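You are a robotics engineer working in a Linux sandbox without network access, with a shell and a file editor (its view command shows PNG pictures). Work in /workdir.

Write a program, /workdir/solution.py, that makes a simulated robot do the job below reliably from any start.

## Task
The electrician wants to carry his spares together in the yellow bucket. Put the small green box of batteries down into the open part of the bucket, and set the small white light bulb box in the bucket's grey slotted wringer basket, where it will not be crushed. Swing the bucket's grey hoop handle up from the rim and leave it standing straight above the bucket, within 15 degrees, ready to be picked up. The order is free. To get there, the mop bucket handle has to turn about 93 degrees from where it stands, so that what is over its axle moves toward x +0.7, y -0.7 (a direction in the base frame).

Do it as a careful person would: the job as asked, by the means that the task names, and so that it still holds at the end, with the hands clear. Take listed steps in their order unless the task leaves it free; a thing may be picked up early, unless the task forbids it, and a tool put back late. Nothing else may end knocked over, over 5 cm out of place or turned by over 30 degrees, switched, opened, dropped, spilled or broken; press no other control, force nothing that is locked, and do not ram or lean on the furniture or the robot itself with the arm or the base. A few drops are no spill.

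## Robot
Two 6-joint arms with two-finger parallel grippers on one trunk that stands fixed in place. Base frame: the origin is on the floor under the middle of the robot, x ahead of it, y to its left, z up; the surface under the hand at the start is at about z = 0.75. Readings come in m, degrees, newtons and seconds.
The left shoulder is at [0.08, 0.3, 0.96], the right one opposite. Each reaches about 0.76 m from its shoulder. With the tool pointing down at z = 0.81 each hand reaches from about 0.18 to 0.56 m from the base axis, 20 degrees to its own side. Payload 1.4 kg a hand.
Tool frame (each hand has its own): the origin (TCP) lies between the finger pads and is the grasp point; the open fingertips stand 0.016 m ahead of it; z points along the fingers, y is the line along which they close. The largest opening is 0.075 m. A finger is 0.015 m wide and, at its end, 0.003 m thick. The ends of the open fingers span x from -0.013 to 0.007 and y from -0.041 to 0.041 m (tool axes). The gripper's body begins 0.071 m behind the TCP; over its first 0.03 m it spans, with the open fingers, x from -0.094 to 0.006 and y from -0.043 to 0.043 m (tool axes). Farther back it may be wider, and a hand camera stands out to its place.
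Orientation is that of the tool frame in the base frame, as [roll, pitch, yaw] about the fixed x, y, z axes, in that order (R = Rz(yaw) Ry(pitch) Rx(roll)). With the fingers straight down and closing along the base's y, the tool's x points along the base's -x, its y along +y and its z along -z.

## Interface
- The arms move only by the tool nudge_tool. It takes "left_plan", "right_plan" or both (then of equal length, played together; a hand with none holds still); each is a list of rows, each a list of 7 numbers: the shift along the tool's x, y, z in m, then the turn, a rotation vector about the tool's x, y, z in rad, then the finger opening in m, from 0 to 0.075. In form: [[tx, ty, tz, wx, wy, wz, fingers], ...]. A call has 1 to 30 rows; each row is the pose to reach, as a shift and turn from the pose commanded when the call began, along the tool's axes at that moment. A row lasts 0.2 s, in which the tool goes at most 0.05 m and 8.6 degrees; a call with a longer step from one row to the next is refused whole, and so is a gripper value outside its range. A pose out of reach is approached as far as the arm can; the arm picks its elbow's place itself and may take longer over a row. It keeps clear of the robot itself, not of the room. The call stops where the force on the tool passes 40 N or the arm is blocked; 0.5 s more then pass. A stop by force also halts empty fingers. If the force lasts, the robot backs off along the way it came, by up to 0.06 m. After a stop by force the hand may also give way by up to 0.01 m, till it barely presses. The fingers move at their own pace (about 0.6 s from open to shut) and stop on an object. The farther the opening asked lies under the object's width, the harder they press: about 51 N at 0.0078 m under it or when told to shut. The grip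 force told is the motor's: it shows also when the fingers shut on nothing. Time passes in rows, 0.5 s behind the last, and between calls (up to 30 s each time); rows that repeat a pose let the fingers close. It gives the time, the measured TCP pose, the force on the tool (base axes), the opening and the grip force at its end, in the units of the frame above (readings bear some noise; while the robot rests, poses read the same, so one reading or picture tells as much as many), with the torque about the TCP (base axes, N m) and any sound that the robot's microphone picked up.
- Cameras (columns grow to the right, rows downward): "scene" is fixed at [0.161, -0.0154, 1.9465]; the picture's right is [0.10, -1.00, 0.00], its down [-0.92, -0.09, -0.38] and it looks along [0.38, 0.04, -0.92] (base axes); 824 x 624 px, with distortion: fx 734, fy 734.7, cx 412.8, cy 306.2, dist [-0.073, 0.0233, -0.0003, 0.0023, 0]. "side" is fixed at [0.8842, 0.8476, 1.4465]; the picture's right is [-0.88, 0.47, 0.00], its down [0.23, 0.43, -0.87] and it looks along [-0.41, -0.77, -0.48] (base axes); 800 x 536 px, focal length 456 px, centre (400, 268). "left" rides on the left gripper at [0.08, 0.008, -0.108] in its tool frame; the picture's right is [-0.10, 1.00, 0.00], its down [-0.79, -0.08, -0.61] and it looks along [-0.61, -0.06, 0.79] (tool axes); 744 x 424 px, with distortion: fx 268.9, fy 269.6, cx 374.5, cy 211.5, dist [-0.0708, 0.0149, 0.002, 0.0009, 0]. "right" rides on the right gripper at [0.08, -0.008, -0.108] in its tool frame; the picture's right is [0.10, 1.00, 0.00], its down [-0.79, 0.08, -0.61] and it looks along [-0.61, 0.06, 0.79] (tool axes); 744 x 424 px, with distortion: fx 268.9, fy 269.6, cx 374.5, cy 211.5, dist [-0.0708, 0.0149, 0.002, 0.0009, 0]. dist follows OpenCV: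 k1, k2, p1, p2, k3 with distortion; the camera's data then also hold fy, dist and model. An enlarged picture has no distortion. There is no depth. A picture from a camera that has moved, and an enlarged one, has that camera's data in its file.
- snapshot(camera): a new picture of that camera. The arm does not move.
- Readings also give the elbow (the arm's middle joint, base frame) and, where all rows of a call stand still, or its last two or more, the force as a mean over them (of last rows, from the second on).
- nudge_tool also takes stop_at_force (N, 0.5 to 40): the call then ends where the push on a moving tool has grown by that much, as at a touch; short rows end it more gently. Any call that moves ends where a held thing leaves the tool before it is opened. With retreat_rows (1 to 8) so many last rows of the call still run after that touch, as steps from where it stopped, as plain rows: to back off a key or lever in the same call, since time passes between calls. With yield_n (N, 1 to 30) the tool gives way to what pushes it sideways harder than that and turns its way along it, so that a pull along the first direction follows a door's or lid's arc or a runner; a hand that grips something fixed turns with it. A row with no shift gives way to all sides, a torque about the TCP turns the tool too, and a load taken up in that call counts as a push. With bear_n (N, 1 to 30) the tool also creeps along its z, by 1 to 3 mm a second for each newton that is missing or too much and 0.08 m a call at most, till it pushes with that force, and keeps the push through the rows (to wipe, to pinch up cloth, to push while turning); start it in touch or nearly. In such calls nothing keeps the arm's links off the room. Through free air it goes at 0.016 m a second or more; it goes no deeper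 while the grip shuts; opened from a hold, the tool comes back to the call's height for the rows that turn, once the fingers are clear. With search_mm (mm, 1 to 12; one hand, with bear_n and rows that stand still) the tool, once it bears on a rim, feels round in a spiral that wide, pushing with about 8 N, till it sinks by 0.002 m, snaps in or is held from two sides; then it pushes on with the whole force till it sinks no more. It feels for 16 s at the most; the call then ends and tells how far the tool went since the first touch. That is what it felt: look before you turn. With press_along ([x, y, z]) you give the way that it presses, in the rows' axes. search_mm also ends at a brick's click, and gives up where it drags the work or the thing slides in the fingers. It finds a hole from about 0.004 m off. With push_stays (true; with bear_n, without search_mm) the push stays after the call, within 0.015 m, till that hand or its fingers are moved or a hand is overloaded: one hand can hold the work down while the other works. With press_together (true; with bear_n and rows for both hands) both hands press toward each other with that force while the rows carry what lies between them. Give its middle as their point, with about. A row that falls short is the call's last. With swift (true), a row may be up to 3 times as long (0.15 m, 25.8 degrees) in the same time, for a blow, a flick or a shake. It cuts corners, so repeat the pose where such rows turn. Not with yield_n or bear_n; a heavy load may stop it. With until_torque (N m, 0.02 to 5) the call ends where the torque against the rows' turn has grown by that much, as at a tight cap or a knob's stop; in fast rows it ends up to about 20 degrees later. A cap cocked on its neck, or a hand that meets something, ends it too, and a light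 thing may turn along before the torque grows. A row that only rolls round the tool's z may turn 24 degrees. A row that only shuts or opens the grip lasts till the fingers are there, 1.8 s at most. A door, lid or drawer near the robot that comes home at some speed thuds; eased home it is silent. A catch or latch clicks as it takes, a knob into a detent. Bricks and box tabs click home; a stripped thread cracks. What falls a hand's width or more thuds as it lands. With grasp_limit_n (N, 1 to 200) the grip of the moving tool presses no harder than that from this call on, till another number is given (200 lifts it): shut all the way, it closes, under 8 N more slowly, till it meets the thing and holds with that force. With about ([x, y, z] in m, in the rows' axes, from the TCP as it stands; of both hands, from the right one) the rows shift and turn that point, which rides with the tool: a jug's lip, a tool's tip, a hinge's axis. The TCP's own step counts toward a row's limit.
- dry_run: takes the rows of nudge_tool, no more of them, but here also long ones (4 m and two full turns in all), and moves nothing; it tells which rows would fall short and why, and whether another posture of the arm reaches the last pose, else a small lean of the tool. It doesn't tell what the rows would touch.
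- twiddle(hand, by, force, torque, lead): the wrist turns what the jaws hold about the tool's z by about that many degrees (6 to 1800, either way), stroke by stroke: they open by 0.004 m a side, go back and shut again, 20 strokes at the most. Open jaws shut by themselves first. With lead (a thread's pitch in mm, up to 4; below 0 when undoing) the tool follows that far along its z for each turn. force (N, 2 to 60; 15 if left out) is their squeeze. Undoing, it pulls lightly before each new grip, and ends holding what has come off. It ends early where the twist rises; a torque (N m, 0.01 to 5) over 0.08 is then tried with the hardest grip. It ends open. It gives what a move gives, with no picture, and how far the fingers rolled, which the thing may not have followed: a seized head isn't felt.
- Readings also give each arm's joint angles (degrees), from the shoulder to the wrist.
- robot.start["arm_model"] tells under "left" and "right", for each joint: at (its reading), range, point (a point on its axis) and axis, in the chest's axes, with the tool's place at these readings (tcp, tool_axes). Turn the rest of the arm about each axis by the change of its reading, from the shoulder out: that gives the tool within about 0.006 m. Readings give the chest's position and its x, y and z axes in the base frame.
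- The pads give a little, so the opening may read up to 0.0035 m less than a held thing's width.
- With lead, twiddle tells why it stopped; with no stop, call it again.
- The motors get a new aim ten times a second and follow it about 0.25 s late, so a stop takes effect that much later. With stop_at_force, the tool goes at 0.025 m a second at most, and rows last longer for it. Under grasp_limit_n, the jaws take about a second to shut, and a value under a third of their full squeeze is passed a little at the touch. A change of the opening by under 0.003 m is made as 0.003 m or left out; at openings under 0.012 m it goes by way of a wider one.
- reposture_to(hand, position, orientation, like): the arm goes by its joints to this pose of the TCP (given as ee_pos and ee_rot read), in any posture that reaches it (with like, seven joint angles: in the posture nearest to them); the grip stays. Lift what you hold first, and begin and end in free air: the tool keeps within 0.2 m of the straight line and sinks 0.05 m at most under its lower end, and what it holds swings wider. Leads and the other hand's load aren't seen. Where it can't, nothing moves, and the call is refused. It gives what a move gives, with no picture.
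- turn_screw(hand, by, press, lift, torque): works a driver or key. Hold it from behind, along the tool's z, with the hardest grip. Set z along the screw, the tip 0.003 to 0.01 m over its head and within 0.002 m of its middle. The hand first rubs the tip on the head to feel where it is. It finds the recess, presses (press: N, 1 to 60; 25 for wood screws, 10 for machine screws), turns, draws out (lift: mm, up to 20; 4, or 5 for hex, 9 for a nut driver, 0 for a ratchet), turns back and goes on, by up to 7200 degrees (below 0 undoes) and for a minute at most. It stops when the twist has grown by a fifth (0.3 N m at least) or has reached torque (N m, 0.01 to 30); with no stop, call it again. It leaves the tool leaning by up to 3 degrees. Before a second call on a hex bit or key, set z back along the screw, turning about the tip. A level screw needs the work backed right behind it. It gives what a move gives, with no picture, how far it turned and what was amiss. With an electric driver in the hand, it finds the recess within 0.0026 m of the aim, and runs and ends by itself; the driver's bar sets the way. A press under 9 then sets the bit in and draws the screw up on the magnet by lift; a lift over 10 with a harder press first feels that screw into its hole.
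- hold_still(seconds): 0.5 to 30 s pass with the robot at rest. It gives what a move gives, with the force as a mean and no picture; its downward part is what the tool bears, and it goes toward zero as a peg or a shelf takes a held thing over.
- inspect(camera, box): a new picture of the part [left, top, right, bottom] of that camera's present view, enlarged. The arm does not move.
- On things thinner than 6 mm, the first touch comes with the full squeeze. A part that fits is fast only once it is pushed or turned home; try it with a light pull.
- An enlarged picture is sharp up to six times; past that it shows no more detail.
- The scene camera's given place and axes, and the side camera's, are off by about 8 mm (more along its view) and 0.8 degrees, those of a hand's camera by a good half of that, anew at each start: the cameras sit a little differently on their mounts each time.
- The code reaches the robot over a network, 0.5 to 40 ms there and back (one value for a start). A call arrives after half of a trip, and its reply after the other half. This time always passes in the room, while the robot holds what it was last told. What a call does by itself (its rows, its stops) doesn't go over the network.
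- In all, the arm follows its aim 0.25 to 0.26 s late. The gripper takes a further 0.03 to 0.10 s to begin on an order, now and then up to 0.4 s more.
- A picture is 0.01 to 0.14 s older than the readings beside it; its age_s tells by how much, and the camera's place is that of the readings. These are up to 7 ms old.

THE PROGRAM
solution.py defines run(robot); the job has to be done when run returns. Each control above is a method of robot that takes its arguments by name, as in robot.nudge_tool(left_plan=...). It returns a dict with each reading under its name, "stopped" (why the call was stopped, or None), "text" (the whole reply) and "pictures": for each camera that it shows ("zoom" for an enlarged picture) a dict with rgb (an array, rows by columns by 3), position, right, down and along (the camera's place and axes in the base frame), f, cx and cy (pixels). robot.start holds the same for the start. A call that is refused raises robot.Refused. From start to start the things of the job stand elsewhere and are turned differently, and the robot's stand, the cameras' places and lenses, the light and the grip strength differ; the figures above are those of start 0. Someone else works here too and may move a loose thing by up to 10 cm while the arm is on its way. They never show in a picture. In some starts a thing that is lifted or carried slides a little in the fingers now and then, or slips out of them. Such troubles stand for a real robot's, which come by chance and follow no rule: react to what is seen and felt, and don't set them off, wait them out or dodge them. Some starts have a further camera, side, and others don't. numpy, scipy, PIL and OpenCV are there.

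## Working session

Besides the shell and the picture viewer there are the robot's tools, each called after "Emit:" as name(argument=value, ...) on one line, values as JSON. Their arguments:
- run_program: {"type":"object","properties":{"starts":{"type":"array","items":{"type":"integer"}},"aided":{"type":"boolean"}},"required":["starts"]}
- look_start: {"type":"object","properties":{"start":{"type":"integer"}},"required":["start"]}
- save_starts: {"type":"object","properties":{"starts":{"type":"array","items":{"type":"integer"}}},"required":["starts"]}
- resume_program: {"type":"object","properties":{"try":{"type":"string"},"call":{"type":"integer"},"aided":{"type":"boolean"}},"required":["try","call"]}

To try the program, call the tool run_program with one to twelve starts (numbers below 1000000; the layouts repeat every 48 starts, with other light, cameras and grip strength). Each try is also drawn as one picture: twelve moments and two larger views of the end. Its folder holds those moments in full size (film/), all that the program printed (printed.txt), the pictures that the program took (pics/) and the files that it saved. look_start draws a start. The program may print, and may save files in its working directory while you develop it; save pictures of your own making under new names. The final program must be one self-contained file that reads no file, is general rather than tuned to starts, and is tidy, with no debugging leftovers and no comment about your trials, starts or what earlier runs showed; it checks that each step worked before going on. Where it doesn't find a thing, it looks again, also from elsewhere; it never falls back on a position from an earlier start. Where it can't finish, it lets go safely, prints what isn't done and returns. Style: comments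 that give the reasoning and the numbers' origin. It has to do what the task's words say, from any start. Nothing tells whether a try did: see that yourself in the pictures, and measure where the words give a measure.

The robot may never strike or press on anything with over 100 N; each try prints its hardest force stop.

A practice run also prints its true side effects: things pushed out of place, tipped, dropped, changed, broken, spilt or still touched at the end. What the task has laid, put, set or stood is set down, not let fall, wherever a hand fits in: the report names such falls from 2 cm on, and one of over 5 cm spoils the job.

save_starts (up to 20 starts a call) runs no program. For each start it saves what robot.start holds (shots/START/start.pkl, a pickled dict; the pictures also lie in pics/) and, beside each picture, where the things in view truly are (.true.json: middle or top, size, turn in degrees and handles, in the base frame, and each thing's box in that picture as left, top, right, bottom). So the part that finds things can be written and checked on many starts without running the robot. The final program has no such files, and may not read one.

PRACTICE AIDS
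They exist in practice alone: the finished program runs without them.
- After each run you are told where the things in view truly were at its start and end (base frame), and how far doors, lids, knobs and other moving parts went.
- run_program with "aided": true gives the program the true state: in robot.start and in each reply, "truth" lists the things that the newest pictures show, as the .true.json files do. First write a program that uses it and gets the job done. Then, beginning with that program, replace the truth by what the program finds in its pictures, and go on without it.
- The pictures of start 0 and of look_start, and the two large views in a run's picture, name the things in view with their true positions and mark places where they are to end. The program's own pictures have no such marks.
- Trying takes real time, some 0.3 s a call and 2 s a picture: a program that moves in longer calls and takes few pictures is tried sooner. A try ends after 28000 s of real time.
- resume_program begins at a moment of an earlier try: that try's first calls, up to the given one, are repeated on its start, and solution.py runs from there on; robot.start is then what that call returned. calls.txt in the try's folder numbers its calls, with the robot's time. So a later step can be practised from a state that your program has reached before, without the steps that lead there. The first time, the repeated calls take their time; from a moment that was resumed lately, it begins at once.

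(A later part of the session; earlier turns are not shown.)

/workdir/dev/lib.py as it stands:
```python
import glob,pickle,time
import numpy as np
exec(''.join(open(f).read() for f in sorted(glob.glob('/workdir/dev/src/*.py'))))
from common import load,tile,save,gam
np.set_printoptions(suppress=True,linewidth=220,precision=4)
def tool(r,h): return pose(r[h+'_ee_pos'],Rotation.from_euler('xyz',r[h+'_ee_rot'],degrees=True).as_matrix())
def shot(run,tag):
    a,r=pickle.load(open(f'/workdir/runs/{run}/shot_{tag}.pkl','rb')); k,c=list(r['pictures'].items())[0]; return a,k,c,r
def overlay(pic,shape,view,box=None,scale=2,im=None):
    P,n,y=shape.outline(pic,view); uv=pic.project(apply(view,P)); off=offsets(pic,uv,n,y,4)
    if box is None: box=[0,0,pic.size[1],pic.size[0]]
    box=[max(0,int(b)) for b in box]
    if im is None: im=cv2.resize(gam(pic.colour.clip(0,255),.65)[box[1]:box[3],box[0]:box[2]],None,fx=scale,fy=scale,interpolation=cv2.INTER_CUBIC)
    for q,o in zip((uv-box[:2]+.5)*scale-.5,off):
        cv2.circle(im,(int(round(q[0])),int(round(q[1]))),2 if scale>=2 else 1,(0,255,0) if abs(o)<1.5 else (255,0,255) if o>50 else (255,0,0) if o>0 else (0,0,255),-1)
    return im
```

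```bash
cd /workdir/dev; cat src/c_models.py src/d_boxes.py; cat tail.py
```

```text
# ---------------------------------------------------------------- the bucket
# Its frame has x toward the open part and y toward the side where the hoop lies; its heights are
# the base frame's. Its measures come from fitting this model to pictures taken from all round.

LIP = np.array([0.1853, 0.1358, 1.0122])  # half length, half width and height of the lip's middle
HOOP = np.array([0.1959, 0.1437, 0.996])  # half length and radius of the hoop's middle line, height of its axle
HOOP_SECTION = (0.008, 0.0035)  # half its width and half its thickness
HOOP_AT_REST = 93.0  # degrees from upright toward +y, as the task gives it
BASKET = -0.065  # x of the basket's axis
BASKET_FLOOR, BUCKET_FLOOR = 0.907, 0.754


def hoop_frame(angle):
    """The hoop's frame in the bucket's: x along the axle, y to the hoop's top."""
    return shift(z=HOOP[2]) @ turn("x", 90 - angle)


def section(a, b, z, w, h, c=0.0015):
    """A ring's profile round (a, b, z): a rectangle of half sizes w and h whose corners are cut by c."""
    corners = ((w, c - h), (w, h - c), (w - c, h), (c - w, h), (-w, h - c), (-w, c - h), (c - w, -h), (w - c, -h))
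    return [(a + i, b + i, z + j) for i, j in corners + corners[:1]]


def hoop_faces():
    return swept(section(*HOOP[:2], 0, *HOOP_SECTION), arc=180, n=40)


def bucket_shape(hoop):
    foot, top = (0.1573, 0.1153, TABLE), (0.1746, 0.1333, 1.01)
    wall = swept(np.vstack([np.linspace((0, 0, TABLE), foot, 4)[:-1], np.linspace(foot, top, 12), LIP]))
    lip = swept(section(*LIP, 0.0033, 0.0058), n=72)
    cone = np.linspace((0.0632, 0.0632, BASKET_FLOOR), (0.1046, 0.1046, 1.035), 7)
    basket = swept(np.vstack([(0, 0, BASKET_FLOOR), cone]), BASKET, n=40)
    rim = swept(section(0.1079, 0.1079, 1.0393, 0.004, 0.0028), BASKET)
    clips = [cuboid((x0, y0, 1.0173), (x1, y1, 1.0383), 3) for x0, y0, x1, y1 in (
        (-0.0892, 0.108, -0.0408, 0.1317), (-0.0892, -0.1317, -0.0408, -0.108), (-0.1932, -0.0242, -0.174, 0.0242))]
    return Shape([(wall, YELLOW), (lip, YELLOW), (basket, GREY), (rim, GREY),
                  (np.concatenate(sum(clips, [])), GREY), (apply(hoop_frame(hoop), hoop_faces()), BAND)])


def grey(colour):
    r, _, b = np.moveaxis(np.log(colour + 6), -1, 0)
    return ramp(r - b, 0.35, 0.2) * ramp(b, 3.6, 4.0)


def hoop_angle(picture, view):
    """The angle at which the hoop of a bucket at pose view before the camera shows as a grey band between edges."""
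    band = Shape([(hoop_faces(), BAND)])
    t = np.radians(np.arange(15, 166, 3))
    middle = np.stack([HOOP[0] * np.cos(t), HOOP[1] * np.sin(t), 0 * t], 1)

    def merit(angle):
        at = view @ hoop_frame(angle)
        points, normal, _ = band.outline(picture, at)
        far = picture.plain.distance(picture.project(apply(at, points)), normal)
        tint = grey(sample(picture.colour, picture.project(apply(at, middle)))).mean()
        return (1 / (1 + (far / 2) ** 2)).sum() / (len(far) + 20) * (0.5 + tint)

    return max(np.arange(-HOOP_AT_REST, HOOP_AT_REST + 1, 1.5), key=merit)


def bucket_guess(picture, camera):
    """A rough place of the bucket in a picture from above: where its lip and basket explain the colours."""
    t = np.radians(np.arange(0, 360, 10))
    ring = lambda a, b, z, centre=0.0: np.stack([centre + a * np.cos(t), b * np.sin(t), z + 0 * t], 1)
    open_part = np.array([(u, v, 1.01) for u in (0.08, 0.11, 0.14) for v in (-0.06, -0.03, 0, 0.03, 0.06)])
    wanted = [(open_part, 1.0), (ring(0.183, 0.133, 1.015)[np.cos(t) > 0], 1.0),
              (ring(0.1, 0.1, 1.04, BASKET), -1.0), (ring(0.06, 0.06, 1.04, BASKET), -0.5), (ring(0.2, 0.15, 1.0), -0.3)]
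    points = np.vstack([p for p, _ in wanted])
    weights = np.concatenate([np.full(len(p), w / len(p)) for p, w in wanted])
    yellow = cv2.GaussianBlur(ramp(yellowness(picture.colour), 0.15, 0.22), (0, 0), 2)
    basket = cv2.GaussianBlur(grey(picture.colour), (0, 0), 2)
    grid = np.mgrid[0.2:0.9:0.015, -0.5:0.5:0.015].reshape(2, -1).T
    found = []
    for yaw in range(0, 360, 10):
        world = apply(turn("z", yaw), points) + np.insert(grid, 2, 0, 1)[:, None]
        uv = picture.project(apply(inverse(camera), world))
        merit = sample(yellow, uv) @ weights + sample(basket, uv) @ (-weights * (weights < -0.01))
        found.append((merit.max(), np.r_[grid[merit.argmax()], yaw]))
    return max(found, key=lambda item: item[0])[1]


def beyond_oval(x, y, a, b):
    """About how far (x, y) lies outside the oval of half axes a and b."""
    size = np.hypot(x / a, y / b) + 1e-9
    return (size - 1) * size / (np.hypot(x / a ** 2, y / b ** 2) + 1e-9)


def beyond_corner(a, b):
    """The signed distance from a corner, given the distances a and b beyond its two faces."""
    return np.hypot(a.clip(0), b.clip(0)) + np.minimum(np.maximum(a, b), 0)


def bucket_gap(points, hoop, inside=False):
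    """How far points in the bucket's frame are from its wall, basket and hoop.

    With inside, all but the open part and the air above counts as solid.
    """
    x, y, z = np.moveaxis(points, -1, 0)
    rise = z.clip(TABLE, 1.018) - TABLE
    wall = beyond_oval(x, y, 0.1543 + 0.0664 * rise, 0.1123 + 0.0692 * rise)  # from its inner face
    cone = np.hypot(x - BASKET, y) - np.interp(z, (BASKET_FLOOR, 1.025, 1.04), (0.065, 0.103, 0.112))
    if inside:
        return np.minimum(beyond_corner(-wall, z - 1.018), beyond_corner(cone, np.maximum(z - 1.042, 0.903 - z)))
    thick = np.interp(z, (0.99, 1.005), (0.004, 0.014))
    _, out, across = np.moveaxis(apply(inverse(hoop_frame(hoop)), points), -1, 0)
    band = np.maximum(np.abs(beyond_oval(x, out, *HOOP[:2])) - HOOP_SECTION[0], -out)
    return np.minimum.reduce([beyond_corner(np.maximum(-wall, wall - thick), z - 1.018),
                              beyond_corner(np.maximum(cone, -cone - 0.007), np.maximum(z - 1.042, 0.903 - z)),
                              beyond_corner(band, np.abs(across) - HOOP_SECTION[1])])


# ---------------------------------------------------------------- the two boxes

def green(colour):
    r, g, b = np.moveaxis(np.log(colour + 6), -1, 0)
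    return ramp(g - r, -0.02, 0.1) * ramp(g - b, 0.15, 0.3)


def blue(colour):
    r, _, b = np.moveaxis(np.log(colour + 6), -1, 0)
    return ramp(b - r, 0.0, 0.25)


def pale(colour):
    """White card, also in the warm shade: brighter than the floor and less brown than the table."""
    r, _, b = np.moveaxis(np.log(colour + 6), -1, 0)
    return ramp(b, 3.3, 3.9) * ramp(r - b, 0.6, 0.25) * ramp(r - b, -0.2, 0.0)


class Box:
    """A carton: a cuboid round its own middle, with a main colour and perhaps a blue band under its top.

    It is taken with the tool leaning by one of tilts, best by tilt, and held with force N. Each of the
    holds, best first, tells how far the TCP is from the box's near end and from its top.
    """

    def __init__(self, name, size, colour, band, weight, force, tilt, tilts, holds):
        self.name, self.size, self.colour, self.band = name, np.array(size), colour, band
        self.weight, self.force, self.tilt, self.tilts, self.holds = weight, force, tilt, tilts, holds
        # The ways it may rest, with their odds: it may have fallen over, but more likely it stands.
        rests = [(1.0, np.eye(4)), (0.85, turn("x", 90))] + [(0.85, turn("y", -90))] * (not band)
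        self.rests = [(odds, shift(z=np.abs(rest[2, :3]) @ self.size / 2) @ rest) for odds, rest in rests]
        self.normals = np.vstack([np.eye(3), -np.eye(3)])
        sides = [(i, j) for i in range(6) for j in range(i) if (i - j) % 3]
        steps = np.linspace(-0.82, 0.82, 8)[:, None]
        # Points along the twelve edges, with the two sides that meet there.
        self.sides = np.repeat(sides, 8, 0)
        along = np.cross(self.normals[self.sides[:, 0]], self.normals[self.sides[:, 1]])
        self.along, self.points = along, (self.normals[self.sides].sum(1) + along * np.tile(steps, (12, 1))) * self.size / 2
        # Nine spots on each side, and three on the band of each upright side.
        grid = np.array([(a, b) for a in (-0.6, 0, 0.6) for b in (-0.6, 0, 0.6)])
        self.spots = np.vstack([np.insert(grid, k % 3, self.normals[k].sum(), 1) for k in range(6)]) * self.size / 2
        self.spot_side = np.arange(6).repeat(9)
        self.on_band = (self.spot_side % 3 != 2) & (self.spots[:, 2] > 0.01) & band
        self.spots[self.on_band, 2] = self.size[2] / 2 - 0.005

    def seen(self, picture, views):
        """For many poses: how squarely each side is seen, and the edge points' pixels, normals and weights."""
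        turned, middle = views[:, :3, :3].transpose(0, 2, 1), views[:, None, :3, 3]
        facing = -(self.normals @ turned * unit(self.normals * self.size / 2 @ turned + middle)).sum(2)
        uv, ahead = (picture.project((self.points + d * self.along) @ turned + middle) for d in (0, 0.004))
        normal = unit(ahead - uv)[..., ::-1] * [1, -1]
        length = np.linalg.norm(ahead - uv, axis=2) * np.abs(self.along @ self.size)
        pair = facing[:, self.sides]
        # An edge between two visible sides shows only by shading, so it counts less than the outline.
        weight = length * (pair.max(2) > 0) * np.where(pair.min(2) > 0, 0.4, 1.0)
        return facing, uv, normal, weight

    def outline(self, picture, view):
        _, uv, normal, weight = (a[0] for a in self.seen(picture, view[None]))
        keep = (weight > 0.15 * weight.max()) & picture.shows(uv)
        return self.points[keep], normal[keep], np.zeros(keep.sum(), bool)

    def likeness(self, picture, views, blur):
        """From 0 to 1, how well the picture shows the box at each of the poses."""
        facing, uv, normal, weight = self.seen(picture, views)
        shown = picture.shows(uv)
        weight = weight / weight.sum(1, keepdims=True).clip(1e-9)
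        near = lambda at: 1 / (1 + (picture.plain.distance(at, normal) / blur) ** 2)
        # Print and slots have edges everywhere: an edge counts less when there are more just outside it.
        outward = normal * np.sign((normal * (uv - uv.mean(1, keepdims=True))).sum(2, keepdims=True))
        outside = uv + (2.5 * blur + 2) * outward
        edges = (weight * np.where(shown, near(uv) * (1 - 0.5 * near(outside)), 0.35)).sum(1)
        spots = picture.project(self.spots @ views[:, :3, :3].transpose(0, 2, 1) + views[:, None, :3, 3])
        colours, area = sample(picture.colour, spots), facing[:, self.spot_side].clip(0) * picture.shows(spots)
        inside = (self.colour(colours) * area * ~self.on_band).sum(1) / ((area * ~self.on_band).sum(1) + 0.5)
        around = (weight * self.colour(sample(picture.colour, outside))).sum(1)
        band = (blue(colours) * area * self.on_band).sum(1) / ((area * self.on_band).sum(1) + 0.5)
        return edges * (0.3 + 0.7 * ramp(inside, 0, 0.6)) * (1 - 0.4 * around) * (1 + 0.3 * band)

    def candidates(self, picture, camera, near, radius, floor=TABLE):
        """The likeliest poses of the box on a floor within radius of the point near, as (likeness, pose)."""
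        found = []
        for odds, rest in self.rests:
            found += [(odds * likeness, at)
                      for likeness, at in self.resting(picture, camera, near, radius, shift(z=floor) @ rest)]
            if found and max(likeness for likeness, _ in found) > SURE:
                break
        return sorted(found, key=lambda item: -item[0])

    def resting(self, picture, camera, near, radius, rest):
        """The likeliest poses that come from the pose rest by sliding and turning: from a grid, then refined."""
        base, rng = inverse(camera), np.random.default_rng(0)

        def poses(places):
            out = turn("z", places[:, 2])
            out[:, :2, 3] = places[:, :2]
            return out @ rest

        grid = near[:2] + np.mgrid[-radius:radius:0.008, -radius:radius:0.008].reshape(2, -1).T
        middles = apply(base, np.insert(grid, 2, rest[2, 3], 1))
        uv = picture.project(middles)
        tint = cv2.blur(self.colour(picture.colour), (7, 7))
        keep = picture.shows(uv) & (middles[:, 2] > 0.05) & (np.linalg.norm(grid - near[:2], axis=1) < radius)
        keep &= sample(tint, uv) > 0.15
        if not keep.any():
            return []
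        pixel = np.median(np.linalg.norm(middles[keep], axis=1)) / picture.focal[0]
        period = 180 if not self.band else 90 if rest[2, 2] > 0.5 else 360
        places = np.array([(x, y, yaw) for x, y in grid[keep] for yaw in range(0, period, 15)])
        merit = np.concatenate([self.likeness(picture, base @ poses(part), max(2, 0.004 / pixel))
                                for part in np.array_split(places, len(places) // 2000 + 1)])
        found = []
        for _ in range(8):
            if merit.max() <= 0:
                break
            best = places[merit.argmax()]
            alike = np.abs(wrap(places[:, 2] - best[2], period)) < 40
            merit[alike & (np.linalg.norm(places[:, :2] - best[:2], axis=1) < 0.02)] = 0
            for scatter in (1.0, 0.5, 0.2):
                trials = np.vstack([best, best + scatter * rng.normal(size=(150, 3)) * [0.004, 0.004, 6]])
                likeness = self.likeness(picture, base @ poses(trials), max(1.2, 0.002 / pixel))
                best = trials[likeness.argmax()]
            found.append((likeness.max(), standing(best) @ rest))
        return found

    def close_up(self, picture, camera, believed, floor=TABLE):
        """The box's pose in a hand's picture, at or near the believed one, or None.

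        Its height is left free, since the camera's is a little off.
        """
        spread = np.diag([0.006, 0.006, 0.004, 0.01, 0.01, 0.08]) ** 2

        def fitted(at):
            place, rest = pose(at[:3, 3]), pose(rotation=at[:3, :3])
            _, step, _ = fit(self, picture, lambda x: inverse(camera) @ place @ nudged(x) @ rest, np.zeros(6), spread)
            at = place @ nudged(step) @ rest
            return self.likeness(picture, (inverse(camera) @ at)[None], 2.0)[0], at

        fits = [fitted(believed)]
        if fits[0][0] < SURE:  # someone may have moved it by 0.1 m
            fits += [fitted(at) for _, at in self.candidates(picture, camera, believed[:3, 3], 0.12, floor)[:3]]
        return cheapest((-likeness, at) for likeness, at in fits if likeness > LIKE)

    def in_hand(self, picture, mount, believed):
        """The held box's pose in the tool frame: between the pads it may have slid, and turned a little."""
        spread = np.diag([0.005, 0.001, 0.005, 0.015, 0.035, 0.015]) ** 2
        _, step, _ = fit(self, picture, lambda x: inverse(mount) @ nudged(x) @ believed, np.zeros(6), spread, 3)
        poses = np.array([believed, nudged(step) @ believed])
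        before, after = self.likeness(picture, inverse(mount) @ poses, 2.0)
        return poses[int(after > max(before, LIKE))]

    def settled(self, at):
        """The pose to which the box falls back, on its lower end, when it is let go at a leaning pose."""
        k = np.abs(at[2, :3]).argmax()
        axis = at[:3, k] * np.sign(at[2, k])
        righted = Rotation.align_vectors([UP], [axis])[0].as_matrix()
        return pose(at[:3, 3] + (UP - axis) * self.size[k] / 2, righted @ at[:3, :3])

    def surface(self, at, margin=0.0):
        return apply(at, block(-self.size / 2 - margin, self.size / 2 + margin, 0.03))


LIKE, SURE = 0.42, 0.65  # the boxes reach a likeness of 0.45 to 0.8, other things seldom 0.4 and never 0.55
# The battery box is taken flat and near its end, so that it is reached far out and hangs steeply under the hand in the
# bucket. Flatter than 66 degrees, the hand's camera would meet the table. Its weight is what the arm's sag shows.
BATTERY = Box("battery box", (0.08, 0.04, 0.06), green, band=False, weight=3.5, force=20, tilt=60, tilts=range(50, 71, 2),
              holds=((0.012, 0.026), (0.012, 0.018), (0.018, 0.018), (0.014, 0.010)))
# The bulb box is light and must not be crushed. At this tilt the arm can stand it upright in the basket.
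BULB = Box("bulb box", (0.05, 0.05, 0.1), pale, band=True, weight=0.4, force=10, tilt=36, tilts=range(0, 67, 4),
           holds=((0.018, 0.018), (0.018, 0.010), (0.010, 0.012)))


# ================================================================ practice only: logging
import faulthandler, sys, time, pickle, functools
faulthandler.dump_traceback_later(LIMIT, exit=True, file=sys.__stderr__)
np.set_printoptions(suppress=True, linewidth=250, precision=4)
_L = dict(t=0.0, n=0, depth=0, truth={}, log=[], job=None, share=0, t0=time.time())
_print, _file = print, []
def _p(*a):
    if not _file: _file.append(open('trace.txt', 'w'))
    _print('%6.1f #%-3d' % (_L['t'], _L['n']) + ' ' * _L['depth'], *a, flush=True, file=_file[0])
def print(*a): _p('PRINT', *a); _print('%.0f s:' % _L['t'], *a, flush=True)
def _truth(r):
    for x in r.get('truth') or []:
        if not ('top' in x and x['name'] == 'mop bucket'): _L['truth'][x['name']] = x
class _Proxy:
    def __init__(s, robot): s.r, s.start, s.Refused = robot, robot.start, robot.Refused; _truth(robot.start)
    def __getattr__(s, name):
        def call(**k):
            r = getattr(s.r, name)(**k); _L['n'] += 1; _L['t'] = r.get('t', _L['t']); _L['truth'] = _L['truth'] if name == 'nudge_tool' else {}; _truth(r); _L['last'] = r
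            j = _L['job']
            _L['log'].append(dict(n=_L['n'], name=name, args=k, reply={a: b for a, b in r.items() if a != 'pictures'}, pics={a: {c: d for c, d in b.items() if c != 'rgb'} for a, b in (r.get('pictures') or {}).items()},
                             mean=j and j.scene.mean.copy(), cov=j and j.scene.cov.copy(), hoop=j and j.scene.hoop, arms=j and {a.name: dict(read=a.read, aim=a.aim, lead=a.lead, width=a.width, mount=a.mount, load=a.load, box=a.box and a.box.name) for a in j.arms}))
            extra = [l for l in r.get('text', '').split('\n') if l and not l.startswith(('t:', 'left_', 'right_', 'chest', 'truth', 'left joints', 'right joints'))] if name == 'nudge_tool' else []
            if extra: _p('   !!', ' | '.join(extra)[:300])
            return r
        return call
def _at(at): return None if at is None else '%s yaw %.1f up %s' % (at[:3, 3], heading(at[:3, 0]), at[2, :3].round(2))
def _tb(box):
    t = _L['truth'].get(box.name); return t and (t['centre'], t['yaw'], t['tilt'])
def _wrap(cls, name, before=None, after=None):
    f = getattr(cls, name)
    @functools.wraps(f)
    def g(*a, **k):
        if before: _p(name, before(*a, **k)); _L['depth'] += 1
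        try: r = f(*a, **k)
        finally:
            if before: _L['depth'] -= 1
        if after: _p(name, after(r, *a, **k))
        return r
    setattr(cls, name, g)
def _err(arm, T):
    r = _L['last']; return '%s err %s %.1fdeg sag %s q %s F %s w %.4f' % (arm.name[0], ((arm.tool - T)[:3, 3] * 1e3).round(1), apart(arm.tool, T)[1], ((forward(arm.aim, arm.side) - forward(arm.read, arm.side))[:3, 3] * 1e3).round(), arm.joints.round(), r.get(arm.name + '_wrist_force'), arm.width) + ' f %s' % arm.force.round(1)
_fit = fit
def fit(*a, **k):
    r = _fit(*a, **k); _L['share'] = r[0]; return r
_descent, _hoop_angle = descent, hoop_angle
def descent(*a):
    r = _descent(*a); A = a[0]; _p('descent clearance %.4f' % r[1], 'end', _at(inverse(A.scene.bucket) @ forward(r[0][-1], A.side) @ A.load)); return r
def hoop_angle(*a):
    r = _hoop_angle(*a); _p('HOOP seen', r, 'true', (_L['truth'].get('mop bucket handle') or {}).get('now')); return r
for _n in 'calibrate find_bucket pick put_back line_up_battery lower stow_bulb stow_battery swing_back raise_hoop lift_hoop'.split(): _wrap(Job, _n, lambda *a, **k: '')
_wrap(Job, 'swing', lambda s, goal, good: '%s -> %s' % (s.scene['bucket'], goal))
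_wrap(Job, 'drag', lambda s, pinch, goal: _at(pinch))
_wrap(Job, 'handle', lambda s, b, a, at, **k: b.name, lambda r, s, b, a, at, **k: 'load %s' % (_at(a.load) if a.box else ''))
for _n in ('lift', 'twist', 'push'): _wrap(Job, _n, lambda s, b, a, at, tools: 'R %.3f askew %.0f tool %s az %.0f tilt %.0f' % (np.linalg.norm((at[:3, 3] - shoulder(a.side))[:2]), wrap(heading(at[:3, 0]) - heading(at[:3, 3] - shoulder(a.side)), 180), tools[0][:3, 3], heading(tools[0][:3, 2]), np.degrees(np.arccos(-tools[0][2, 2]))))
_wrap(Job, 'enlarged', None, lambda r, s, b, p, at: '%d: %s true %s' % (len(at), [(round(float(l), 2), x[:3, 3].round(3).tolist()) for l, x in sorted(r, key=lambda i: -i[0])[:3]], _tb(b)))
_wrap(Box, 'close_up', None, lambda r, s, p, c, b, *a: '%s like %.2f believed %s like %.2f true %s' % (_at(r), -1 if r is None else s.likeness(p, (inverse(c) @ r)[None], 2.0)[0], b[:3, 3], s.likeness(p, (inverse(c) @ b)[None], 2.0)[0], _tb(s)))
_wrap(Job, 'push_hoop', lambda s: '')
_wrap(Job, 'attempt', lambda s, w, *a: w, lambda r, s, w, *a: '%s %s cpu %.0f' % (w, r, time.process_time()))
_wrap(Box, 'in_hand', None, lambda r, s, p, m, b: 'step %s like %.2f true %s' % (step_of(r @ inverse(b)), s.likeness(p, (inverse(m) @ r)[None], 2.0)[0], _tb(s)))
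def _tk():
    t = _L['truth'].get('mop bucket'); return t and (t['centre'][:2], wrap(t['yaw'] + 180), t['tilt'], (_L['truth'].get('mop bucket handle') or {}).get('now'))
_wrap(Scene, 'measure_bucket', None, lambda r, s, p: '%s %.2f %s true %s L %s R %s' % (r, _L['share'], s['bucket'], _tk(), s['left'].round(1), s['right'].round(1)))
_wrap(Arm, 'follow', None, lambda r, s, path, *a, **k: _err(s, forward(path[-1], s.side)))
_wrap(Arm, 'relax', None, lambda r, s, *a: _err(s, forward(s.aim + s.scene[s.name], s.side)))
_wrap(Arm, 'grip', None, lambda r, s, *a: '%s %s w %.4f' % (a, r, s.width))
_wrap(Arm, 'open', None, lambda r, s, w: '%.3f' % w)
_init, _run = Job.__init__, run
def _i(s, robot): _init(s, robot); _L['job'] = s
Job.__init__ = _i
def run(robot):
    try: _run(_Proxy(robot))
    finally:
        pickle.dump(_L['log'], open('log.pkl', 'wb')); print('real time %.0f s, cpu %.0f s' % (time.time() - _L['t0'], time.process_time())); faulthandler.cancel_dump_traceback_later()
```

```bash
cd /workdir; ls; ls -d tries/* runs/* 2>/dev/null | tail -15; cat dev/rmax.py; cat dev/cover2.py | head -40
```

```text
__pycache__
dev
pics
runs
shots
solution.py
start0
runs/017_start36
runs/017_start4
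runs/017_start7
runs/018_start51
runs/018_start55
runs/018_start58
runs/018_start59
runs/018_start66
runs/018_start70
runs/018_start74
runs/018_start76
runs/018_start81
runs/018_start82
runs/018_start86
runs/018_start89
from lib import *
sc=Scene().with_bucket_at((0.613,-0.059,45))
for a in (90,80,70,60,50,40,30,15,0):
    r=[]
    for f in (twist_of_box,grasp_of_box,turning_push):
        R=0.80
        while R>0.66 and f(BATTERY,standing((0.06+R,0.3,a))@shift(z=0.78),1,sc) is None: R-=0.004
        r.append(round(R,3))
    print(a,r)
from lib import *
def way(at,sc):
    for n,f in (('G',grasp_of_box),('T',twist_of_box),('P',turning_push)):
        t=f(BATTERY,at,1,sc)
        if t is not None: return n
    return '.'
st,tr=load(18); sc=Scene(); sc.mean[18:]=np.r_[tr['mop bucket']['centre'][:2],45.]
c=np.array(tr['battery box']['centre']); rad=heading(c-shoulder(1)); print(c,rad,np.linalg.norm((c-shoulder(1))[:2]))
print('      ',''.join('%-3d'%a if a%30==0 else '' for a in range(-90,90,10)))
for R in np.arange(.68,.785,.01):
    p=shoulder(1)+turn('z',rad)[:3,0]*R; p[2]=c[2]
    print('%.2f  '%R,''.join(way(pose(p)@turn('z',rad+a),sc) for a in range(-90,90,10)),flush=True)
for k in range(48):
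    st,tr=load(k); c=np.array(tr['battery box']['centre']); rad=heading(c-shoulder(1))
    print('%d:%.3f/%.0f'%(k,np.linalg.norm((c-shoulder(1))[:2]),wrap(tr['battery box']['yaw']-rad,180)),end='  ')
```

```bash
cd /workdir; for r in 51 66 82 81; do echo == $r; awk '/drag /{p=1} /relax/{p=0} p' runs/018_start$r/trace.txt | cut -c1-235; done; cat dev/lib.py
```

```text
== 51
 132.8 #67     drag [0.1769 0.0304 1.0142] yaw 108.0 up [-0.88  0.   -0.47]
 140.6 #69      follow l err [  9.  -20.5   0.9] 6.4deg sag [-9. 20. -4.] q [ 33.  15.  93.  38. 144.  57.] F [-1.4, 1.1, -1.3] w 0.0129 f [ 0.  0. -0.]
 140.6 #70      measure_bucket True 0.84 [  0.5792   0.0083 113.8209] true ([0.581, 0.006], 113.0, 0, 93.0) L [ 0.6 -0.  -0.1  1.4  3.6  1.2] R [ 0.6 -0.2 -0.2  0.7  0.8  1.3]
 143.6 #71      follow l err [ 11.1 -21.2   1.4] 7.2deg sag [-11.  25.   0.] q [ 30.   9. 102.  30. 141.  51.] F [3.1, -4.0, -0.3] w 0.0125 f [ 0.  0. -0.]
 143.6 #72      measure_bucket True 0.86 [  0.5741   0.0319 113.0914] true ([0.575, 0.028], 113.0, 0, 93.0) L [ 0.6  0.  -0.1  1.4  3.6  1.2] R [ 0.6 -0.2 -0.2  0.7  0.8  1.3]
 214.6 #109    drag [0.1769 0.0304 1.0142] yaw 108.0 up [-0.88  0.   -0.47]
 222.7 #111     follow l err [ 4.1 11.1 -0.9] 5.4deg sag [ -3. -10.  -7.] q [ 8. 56. 35. 28. 76. -4.] F [-15.1, 2.2, -4.0] w 0.0137 f [0.  0.  0.1]
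 222.7 #112     measure_bucket True 0.84 [ 0.6482  0.0103 56.3684] true ([0.651, 0.01], 56.0, 0, 93.0) L [0.8 0.  0.  1.4 3.7 1.3] R [ 0.5 -0.3 -0.2  0.7  0.7  1.3]
 226.3 #113     follow l err [4.7 7.1 0.1] 5.9deg sag [ -5. -11.  -8.] q [ 8. 59. 29. 32. 69. -8.] F [3.9, 0.1, 0.8] w 0.0133 f [0.  0.  0.1]
 226.3 #114     measure_bucket True 0.81 [ 0.6205  0.0052 48.4362] true ([0.624, 0.005], 48.0, 0, 93.0) L [0.8 0.  0.  1.4 3.7 1.3] R [ 0.5 -0.3 -0.2  0.7  0.7  1.3]
 229.5 #115     follow l err [ 4.2  4.9 -1.3] 5.7deg sag [-3. -3. -6.] q [  7.  60.  27.  34.  65. -10.] F [10.4, -2.2, 3.2] w 0.0133 f [0.  0.  0.1]
== 66
  95.2 #49     drag [0.1751 0.0356 1.0142] yaw 111.0 up [-0.95  0.   -0.33]
 103.4 #51      follow l err [  9.8 -22.7  -1.7] 7.7deg sag [-9. 21. -0.] q [ 35.  19.  93.  34. 154.  60.] F [-3.0, 2.4, -0.1] w 0.0126 f [0.  0.  0.3]
 103.4 #52      measure_bucket True 0.91 [  0.6048   0.0121 116.5739] true ([0.608, 0.011], 117.0, 0, 93.0) L [0.4 0.1 0.  1.4 1.1 1.1] R [-0.2  0.2 -0.1  2.6  0.5 -4.2]
 106.5 #53      follow l err [ 10.  -16.6  -1.3] 7.9deg sag [-10.  20.   5.] q [ 32.  10. 106.  19. 150.  49.] F [3.3, -4.9, -0.5] w 0.0126 f [0.  0.  0.3]
 106.5 #54      measure_bucket True 0.89 [  0.5901   0.0349 114.0626] true ([0.593, 0.035], 115.0, 0, 93.0) L [0.4 0.1 0.  1.4 1.1 1.1] R [-0.2  0.2 -0.1  2.6  0.5 -4.2]
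 213.8 #106    drag [0.1751 0.0356 1.0142] yaw 111.0 up [-0.95  0.   -0.33]
 222.2 #108     follow l err [ 0.8 13.   1.6] 3.8deg sag [  0. -11. -12.] q [12. 58. 38. 14. 81. -1.] F [-9.5, 2.2, 0.4] w 0.0114 f [ 0.   0.  -0.1]
 222.2 #109     measure_bucket True 0.94 [ 0.68   -0.0293 54.363 ] true ([0.682, -0.024], 54.0, 0, 93.0) L [0.4 0.2 0.1 1.1 1.  1.4] R [-0.2  0.2 -0.1  2.6  0.5 -4.2]
 225.7 #110     follow l err [2.7 8.2 2.4] 4.1deg sag [ -3. -12. -13.] q [11. 61. 32. 17. 74. -4.] F [-6.2, 1.4, 0.7] w 0.0114 f [ 0.   0.  -0.1]
 225.7 #111     measure_bucket True 0.90 [ 0.6544 -0.0356 47.0058] true ([0.658, -0.031], 47.0, 0, 93.0) L [0.4 0.2 0.2 1.1 1.  1.4] R [-0.2  0.2 -0.1  2.6  0.5 -4.2]
 228.5 #112     follow l err [2.5 6.5 3.1] 3.8deg sag [-3. -4.  6.] q [11. 58. 37. 15. 71. -5.] F [-4.9, -0.3, -2.4] w 0.0114 f [ 0.   0.  -0.1]
== 82
 120.8 #63     drag [0.1729 0.0408 1.0142] yaw 114.0 up [-0.93  0.   -0.37]
 128.8 #65      follow l err [  7.6 -22.5  -4.3] 6.9deg sag [-7. 22.  1.] q [ 36.  22.  86.  48. 153.  70.] F [-1.4, 1.0, -0.2] w 0.0132 f [0. 0. 0.]
 128.8 #66      measure_bucket True 0.76 [  0.6134   0.0132 119.4186] true ([0.616, 0.015], 119.0, 0, 93.0) L [0.1 0.5 0.1 3.5 2.5 2.4] R [ 0.9 -0.1  0.   2.6  2.3  0.2]
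 132.4 #67      follow l err [  7.6 -19.2  -2.5] 7.3deg sag [-8. 21.  3.] q [ 32.   9. 105.  25. 147.  51.] F [2.8, -4.5, 0.5] w 0.0129 f [0. 0. 0.]
 132.4 #68      measure_bucket True 0.82 [  0.5899   0.0333 112.9409] true ([0.594, 0.036], 113.0, 0, 93.0) L [0.1 0.6 0.1 3.5 2.5 2.4] R [ 0.9 -0.1  0.   2.6  2.3  0.2]
 253.8 #124    drag [0.1729 0.0408 1.0142] yaw 114.0 up [-0.93  0.   -0.37]
 261.6 #126     follow l err [ 5.1 12.4 -0.1] 5.4deg sag [ -3. -11.  -8.] q [12. 56. 41. 15. 85.  2.] F [-9.7, 2.0, -3.2] w 0.0132 f [0.  0.  0.2]
 261.6 #127     measure_bucket True 0.80 [ 0.6902 -0.0312 61.9964] true ([0.694, -0.028], 62.0, 0, 93.0) L [ 0.1  0.9 -0.5  3.6  2.3  2.2] R [ 0.9 -0.1  0.   2.6  2.4  0.2]
 265.3 #128     follow l err [ 6.9 11.4 -0.1] 6.1deg sag [ -5. -10.  -8.] q [11. 57. 38. 18. 77. -1.] F [-10.5, 2.3, -2.8] w 0.0132 f [0.  0.  0.2]
 265.3 #129     measure_bucket True 0.75 [ 0.6667 -0.0299 55.6661] true ([0.672, -0.028], 56.0, 0, 93.0) L [ 0.1  0.9 -0.5  3.6  2.2  2.2] R [ 0.9 -0.1  0.   2.6  2.4  0.2]
 268.8 #130     follow l err [ 4.9  8.5 -0.1] 6.2deg sag [ -5. -12.  -8.] q [10. 58. 36. 20. 69. -4.] F [-0.9, 1.2, 0.6] w 0.0132 f [0.  0.  0.2]
== 81
 106.2 #54     drag [0.1751 0.0356 1.0142] yaw 111.0 up [-0.96  0.   -0.28]
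 114.5 #56      follow l err [ 10.9 -22.    0.9] 7.6deg sag [-10.  20.  -3.] q [ 35.  20.  94.  27. 157.  56.] F [0.8, -0.2, 0.2] w 0.0101 f [0.  0.  0.2]
 114.5 #57      measure_bucket True 0.88 [  0.6136   0.0119 116.9683] true ([0.61, 0.008], 117.0, 0, 93.0) L [-1.4  0.7 -0.2  1.5 -1.1  1.8] R [ 0.6 -0.6 -0.1 -2.5 -0.6  1.3]
 118.0 #58      follow l err [ 10.5 -20.9   1.4] 7.9deg sag [-10.  23.   1.] q [ 31.  11. 108.  11. 153.  44.] F [3.1, -6.2, -0.9] w 0.0101 f [0.  0.  0.2]
 118.0 #59      measure_bucket True 0.89 [  0.5994   0.0389 114.0391] true ([0.596, 0.034], 114.0, 0, 93.0) L [-1.4  0.7 -0.2  1.5 -1.1  1.7] R [ 0.6 -0.6 -0.1 -2.5 -0.6  1.3]
 195.5 #96     drag [0.1751 0.0356 1.0142] yaw 111.0 up [-0.96  0.   -0.28]
 204.0 #98      follow l err [-3.1  0.2  0.4] 4.8deg sag [  4.   1. -10.] q [11. 60. 37. 11. 79.  1.] F [-10.3, 2.1, -1.3] w 0.0130 f [0. 0. 0.]
 204.0 #99      measure_bucket True 0.86 [ 0.6859 -0.0333 54.9518] true ([0.68, -0.035], 54.0, 0, 93.0) L [-1.4  0.6 -0.2  1.4 -1.1  1.5] R [ 0.6 -0.6 -0.  -2.5 -0.6  1.3]
 207.4 #100     follow l err [-2.  -2.2  0.3] 5.6deg sag [  3.   4. -10.] q [ 9. 61. 34. 13. 70. -1.] F [-8.8, -0.2, -0.1] w 0.0130 f [0. 0. 0.]
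 207.4 #101     measure_bucket True 0.81 [ 0.6606 -0.0221 47.8663] true ([0.656, -0.024], 47.0, 0, 93.0) L [-1.4  0.6 -0.2  1.4 -1.1  1.5] R [ 0.6 -0.6 -0.  -2.5 -0.6  1.3]
import glob,pickle,time
import numpy as np
exec(''.join(open(f).read() for f in sorted(glob.glob('/workdir/dev/src/*.py'))))
from common import load,tile,save,gam
np.set_printoptions(suppress=True,linewidth=220,precision=4)
def tool(r,h): return pose(r[h+'_ee_pos'],Rotation.from_euler('xyz',r[h+'_ee_rot'],degrees=True).as_matrix())
def shot(run,tag):
    a,r=pickle.load(open(f'/workdir/runs/{run}/shot_{tag}.pkl','rb')); k,c=list(r['pictures'].items())[0]; return a,k,c,r
def overlay(pic,shape,view,box=None,scale=2,im=None):
    P,n,y=shape.outline(pic,view); uv=pic.project(apply(view,P)); off=offsets(pic,uv,n,y,4)
    if box is None: box=[0,0,pic.size[1],pic.size[0]]
    box=[max(0,int(b)) for b in box]
    if im is None: im=cv2.resize(gam(pic.colour.clip(0,255),.65)[box[1]:box[3],box[0]:box[2]],None,fx=scale,fy=scale,interpolation=cv2.INTER_CUBIC)
    for q,o in zip((uv-box[:2]+.5)*scale-.5,off):
        cv2.circle(im,(int(round(q[0])),int(round(q[1]))),2 if scale>=2 else 1,(0,255,0) if abs(o)<1.5 else (255,0,255) if o>50 else (255,0,0) if o>0 else (0,0,255),-1)
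    return im
```

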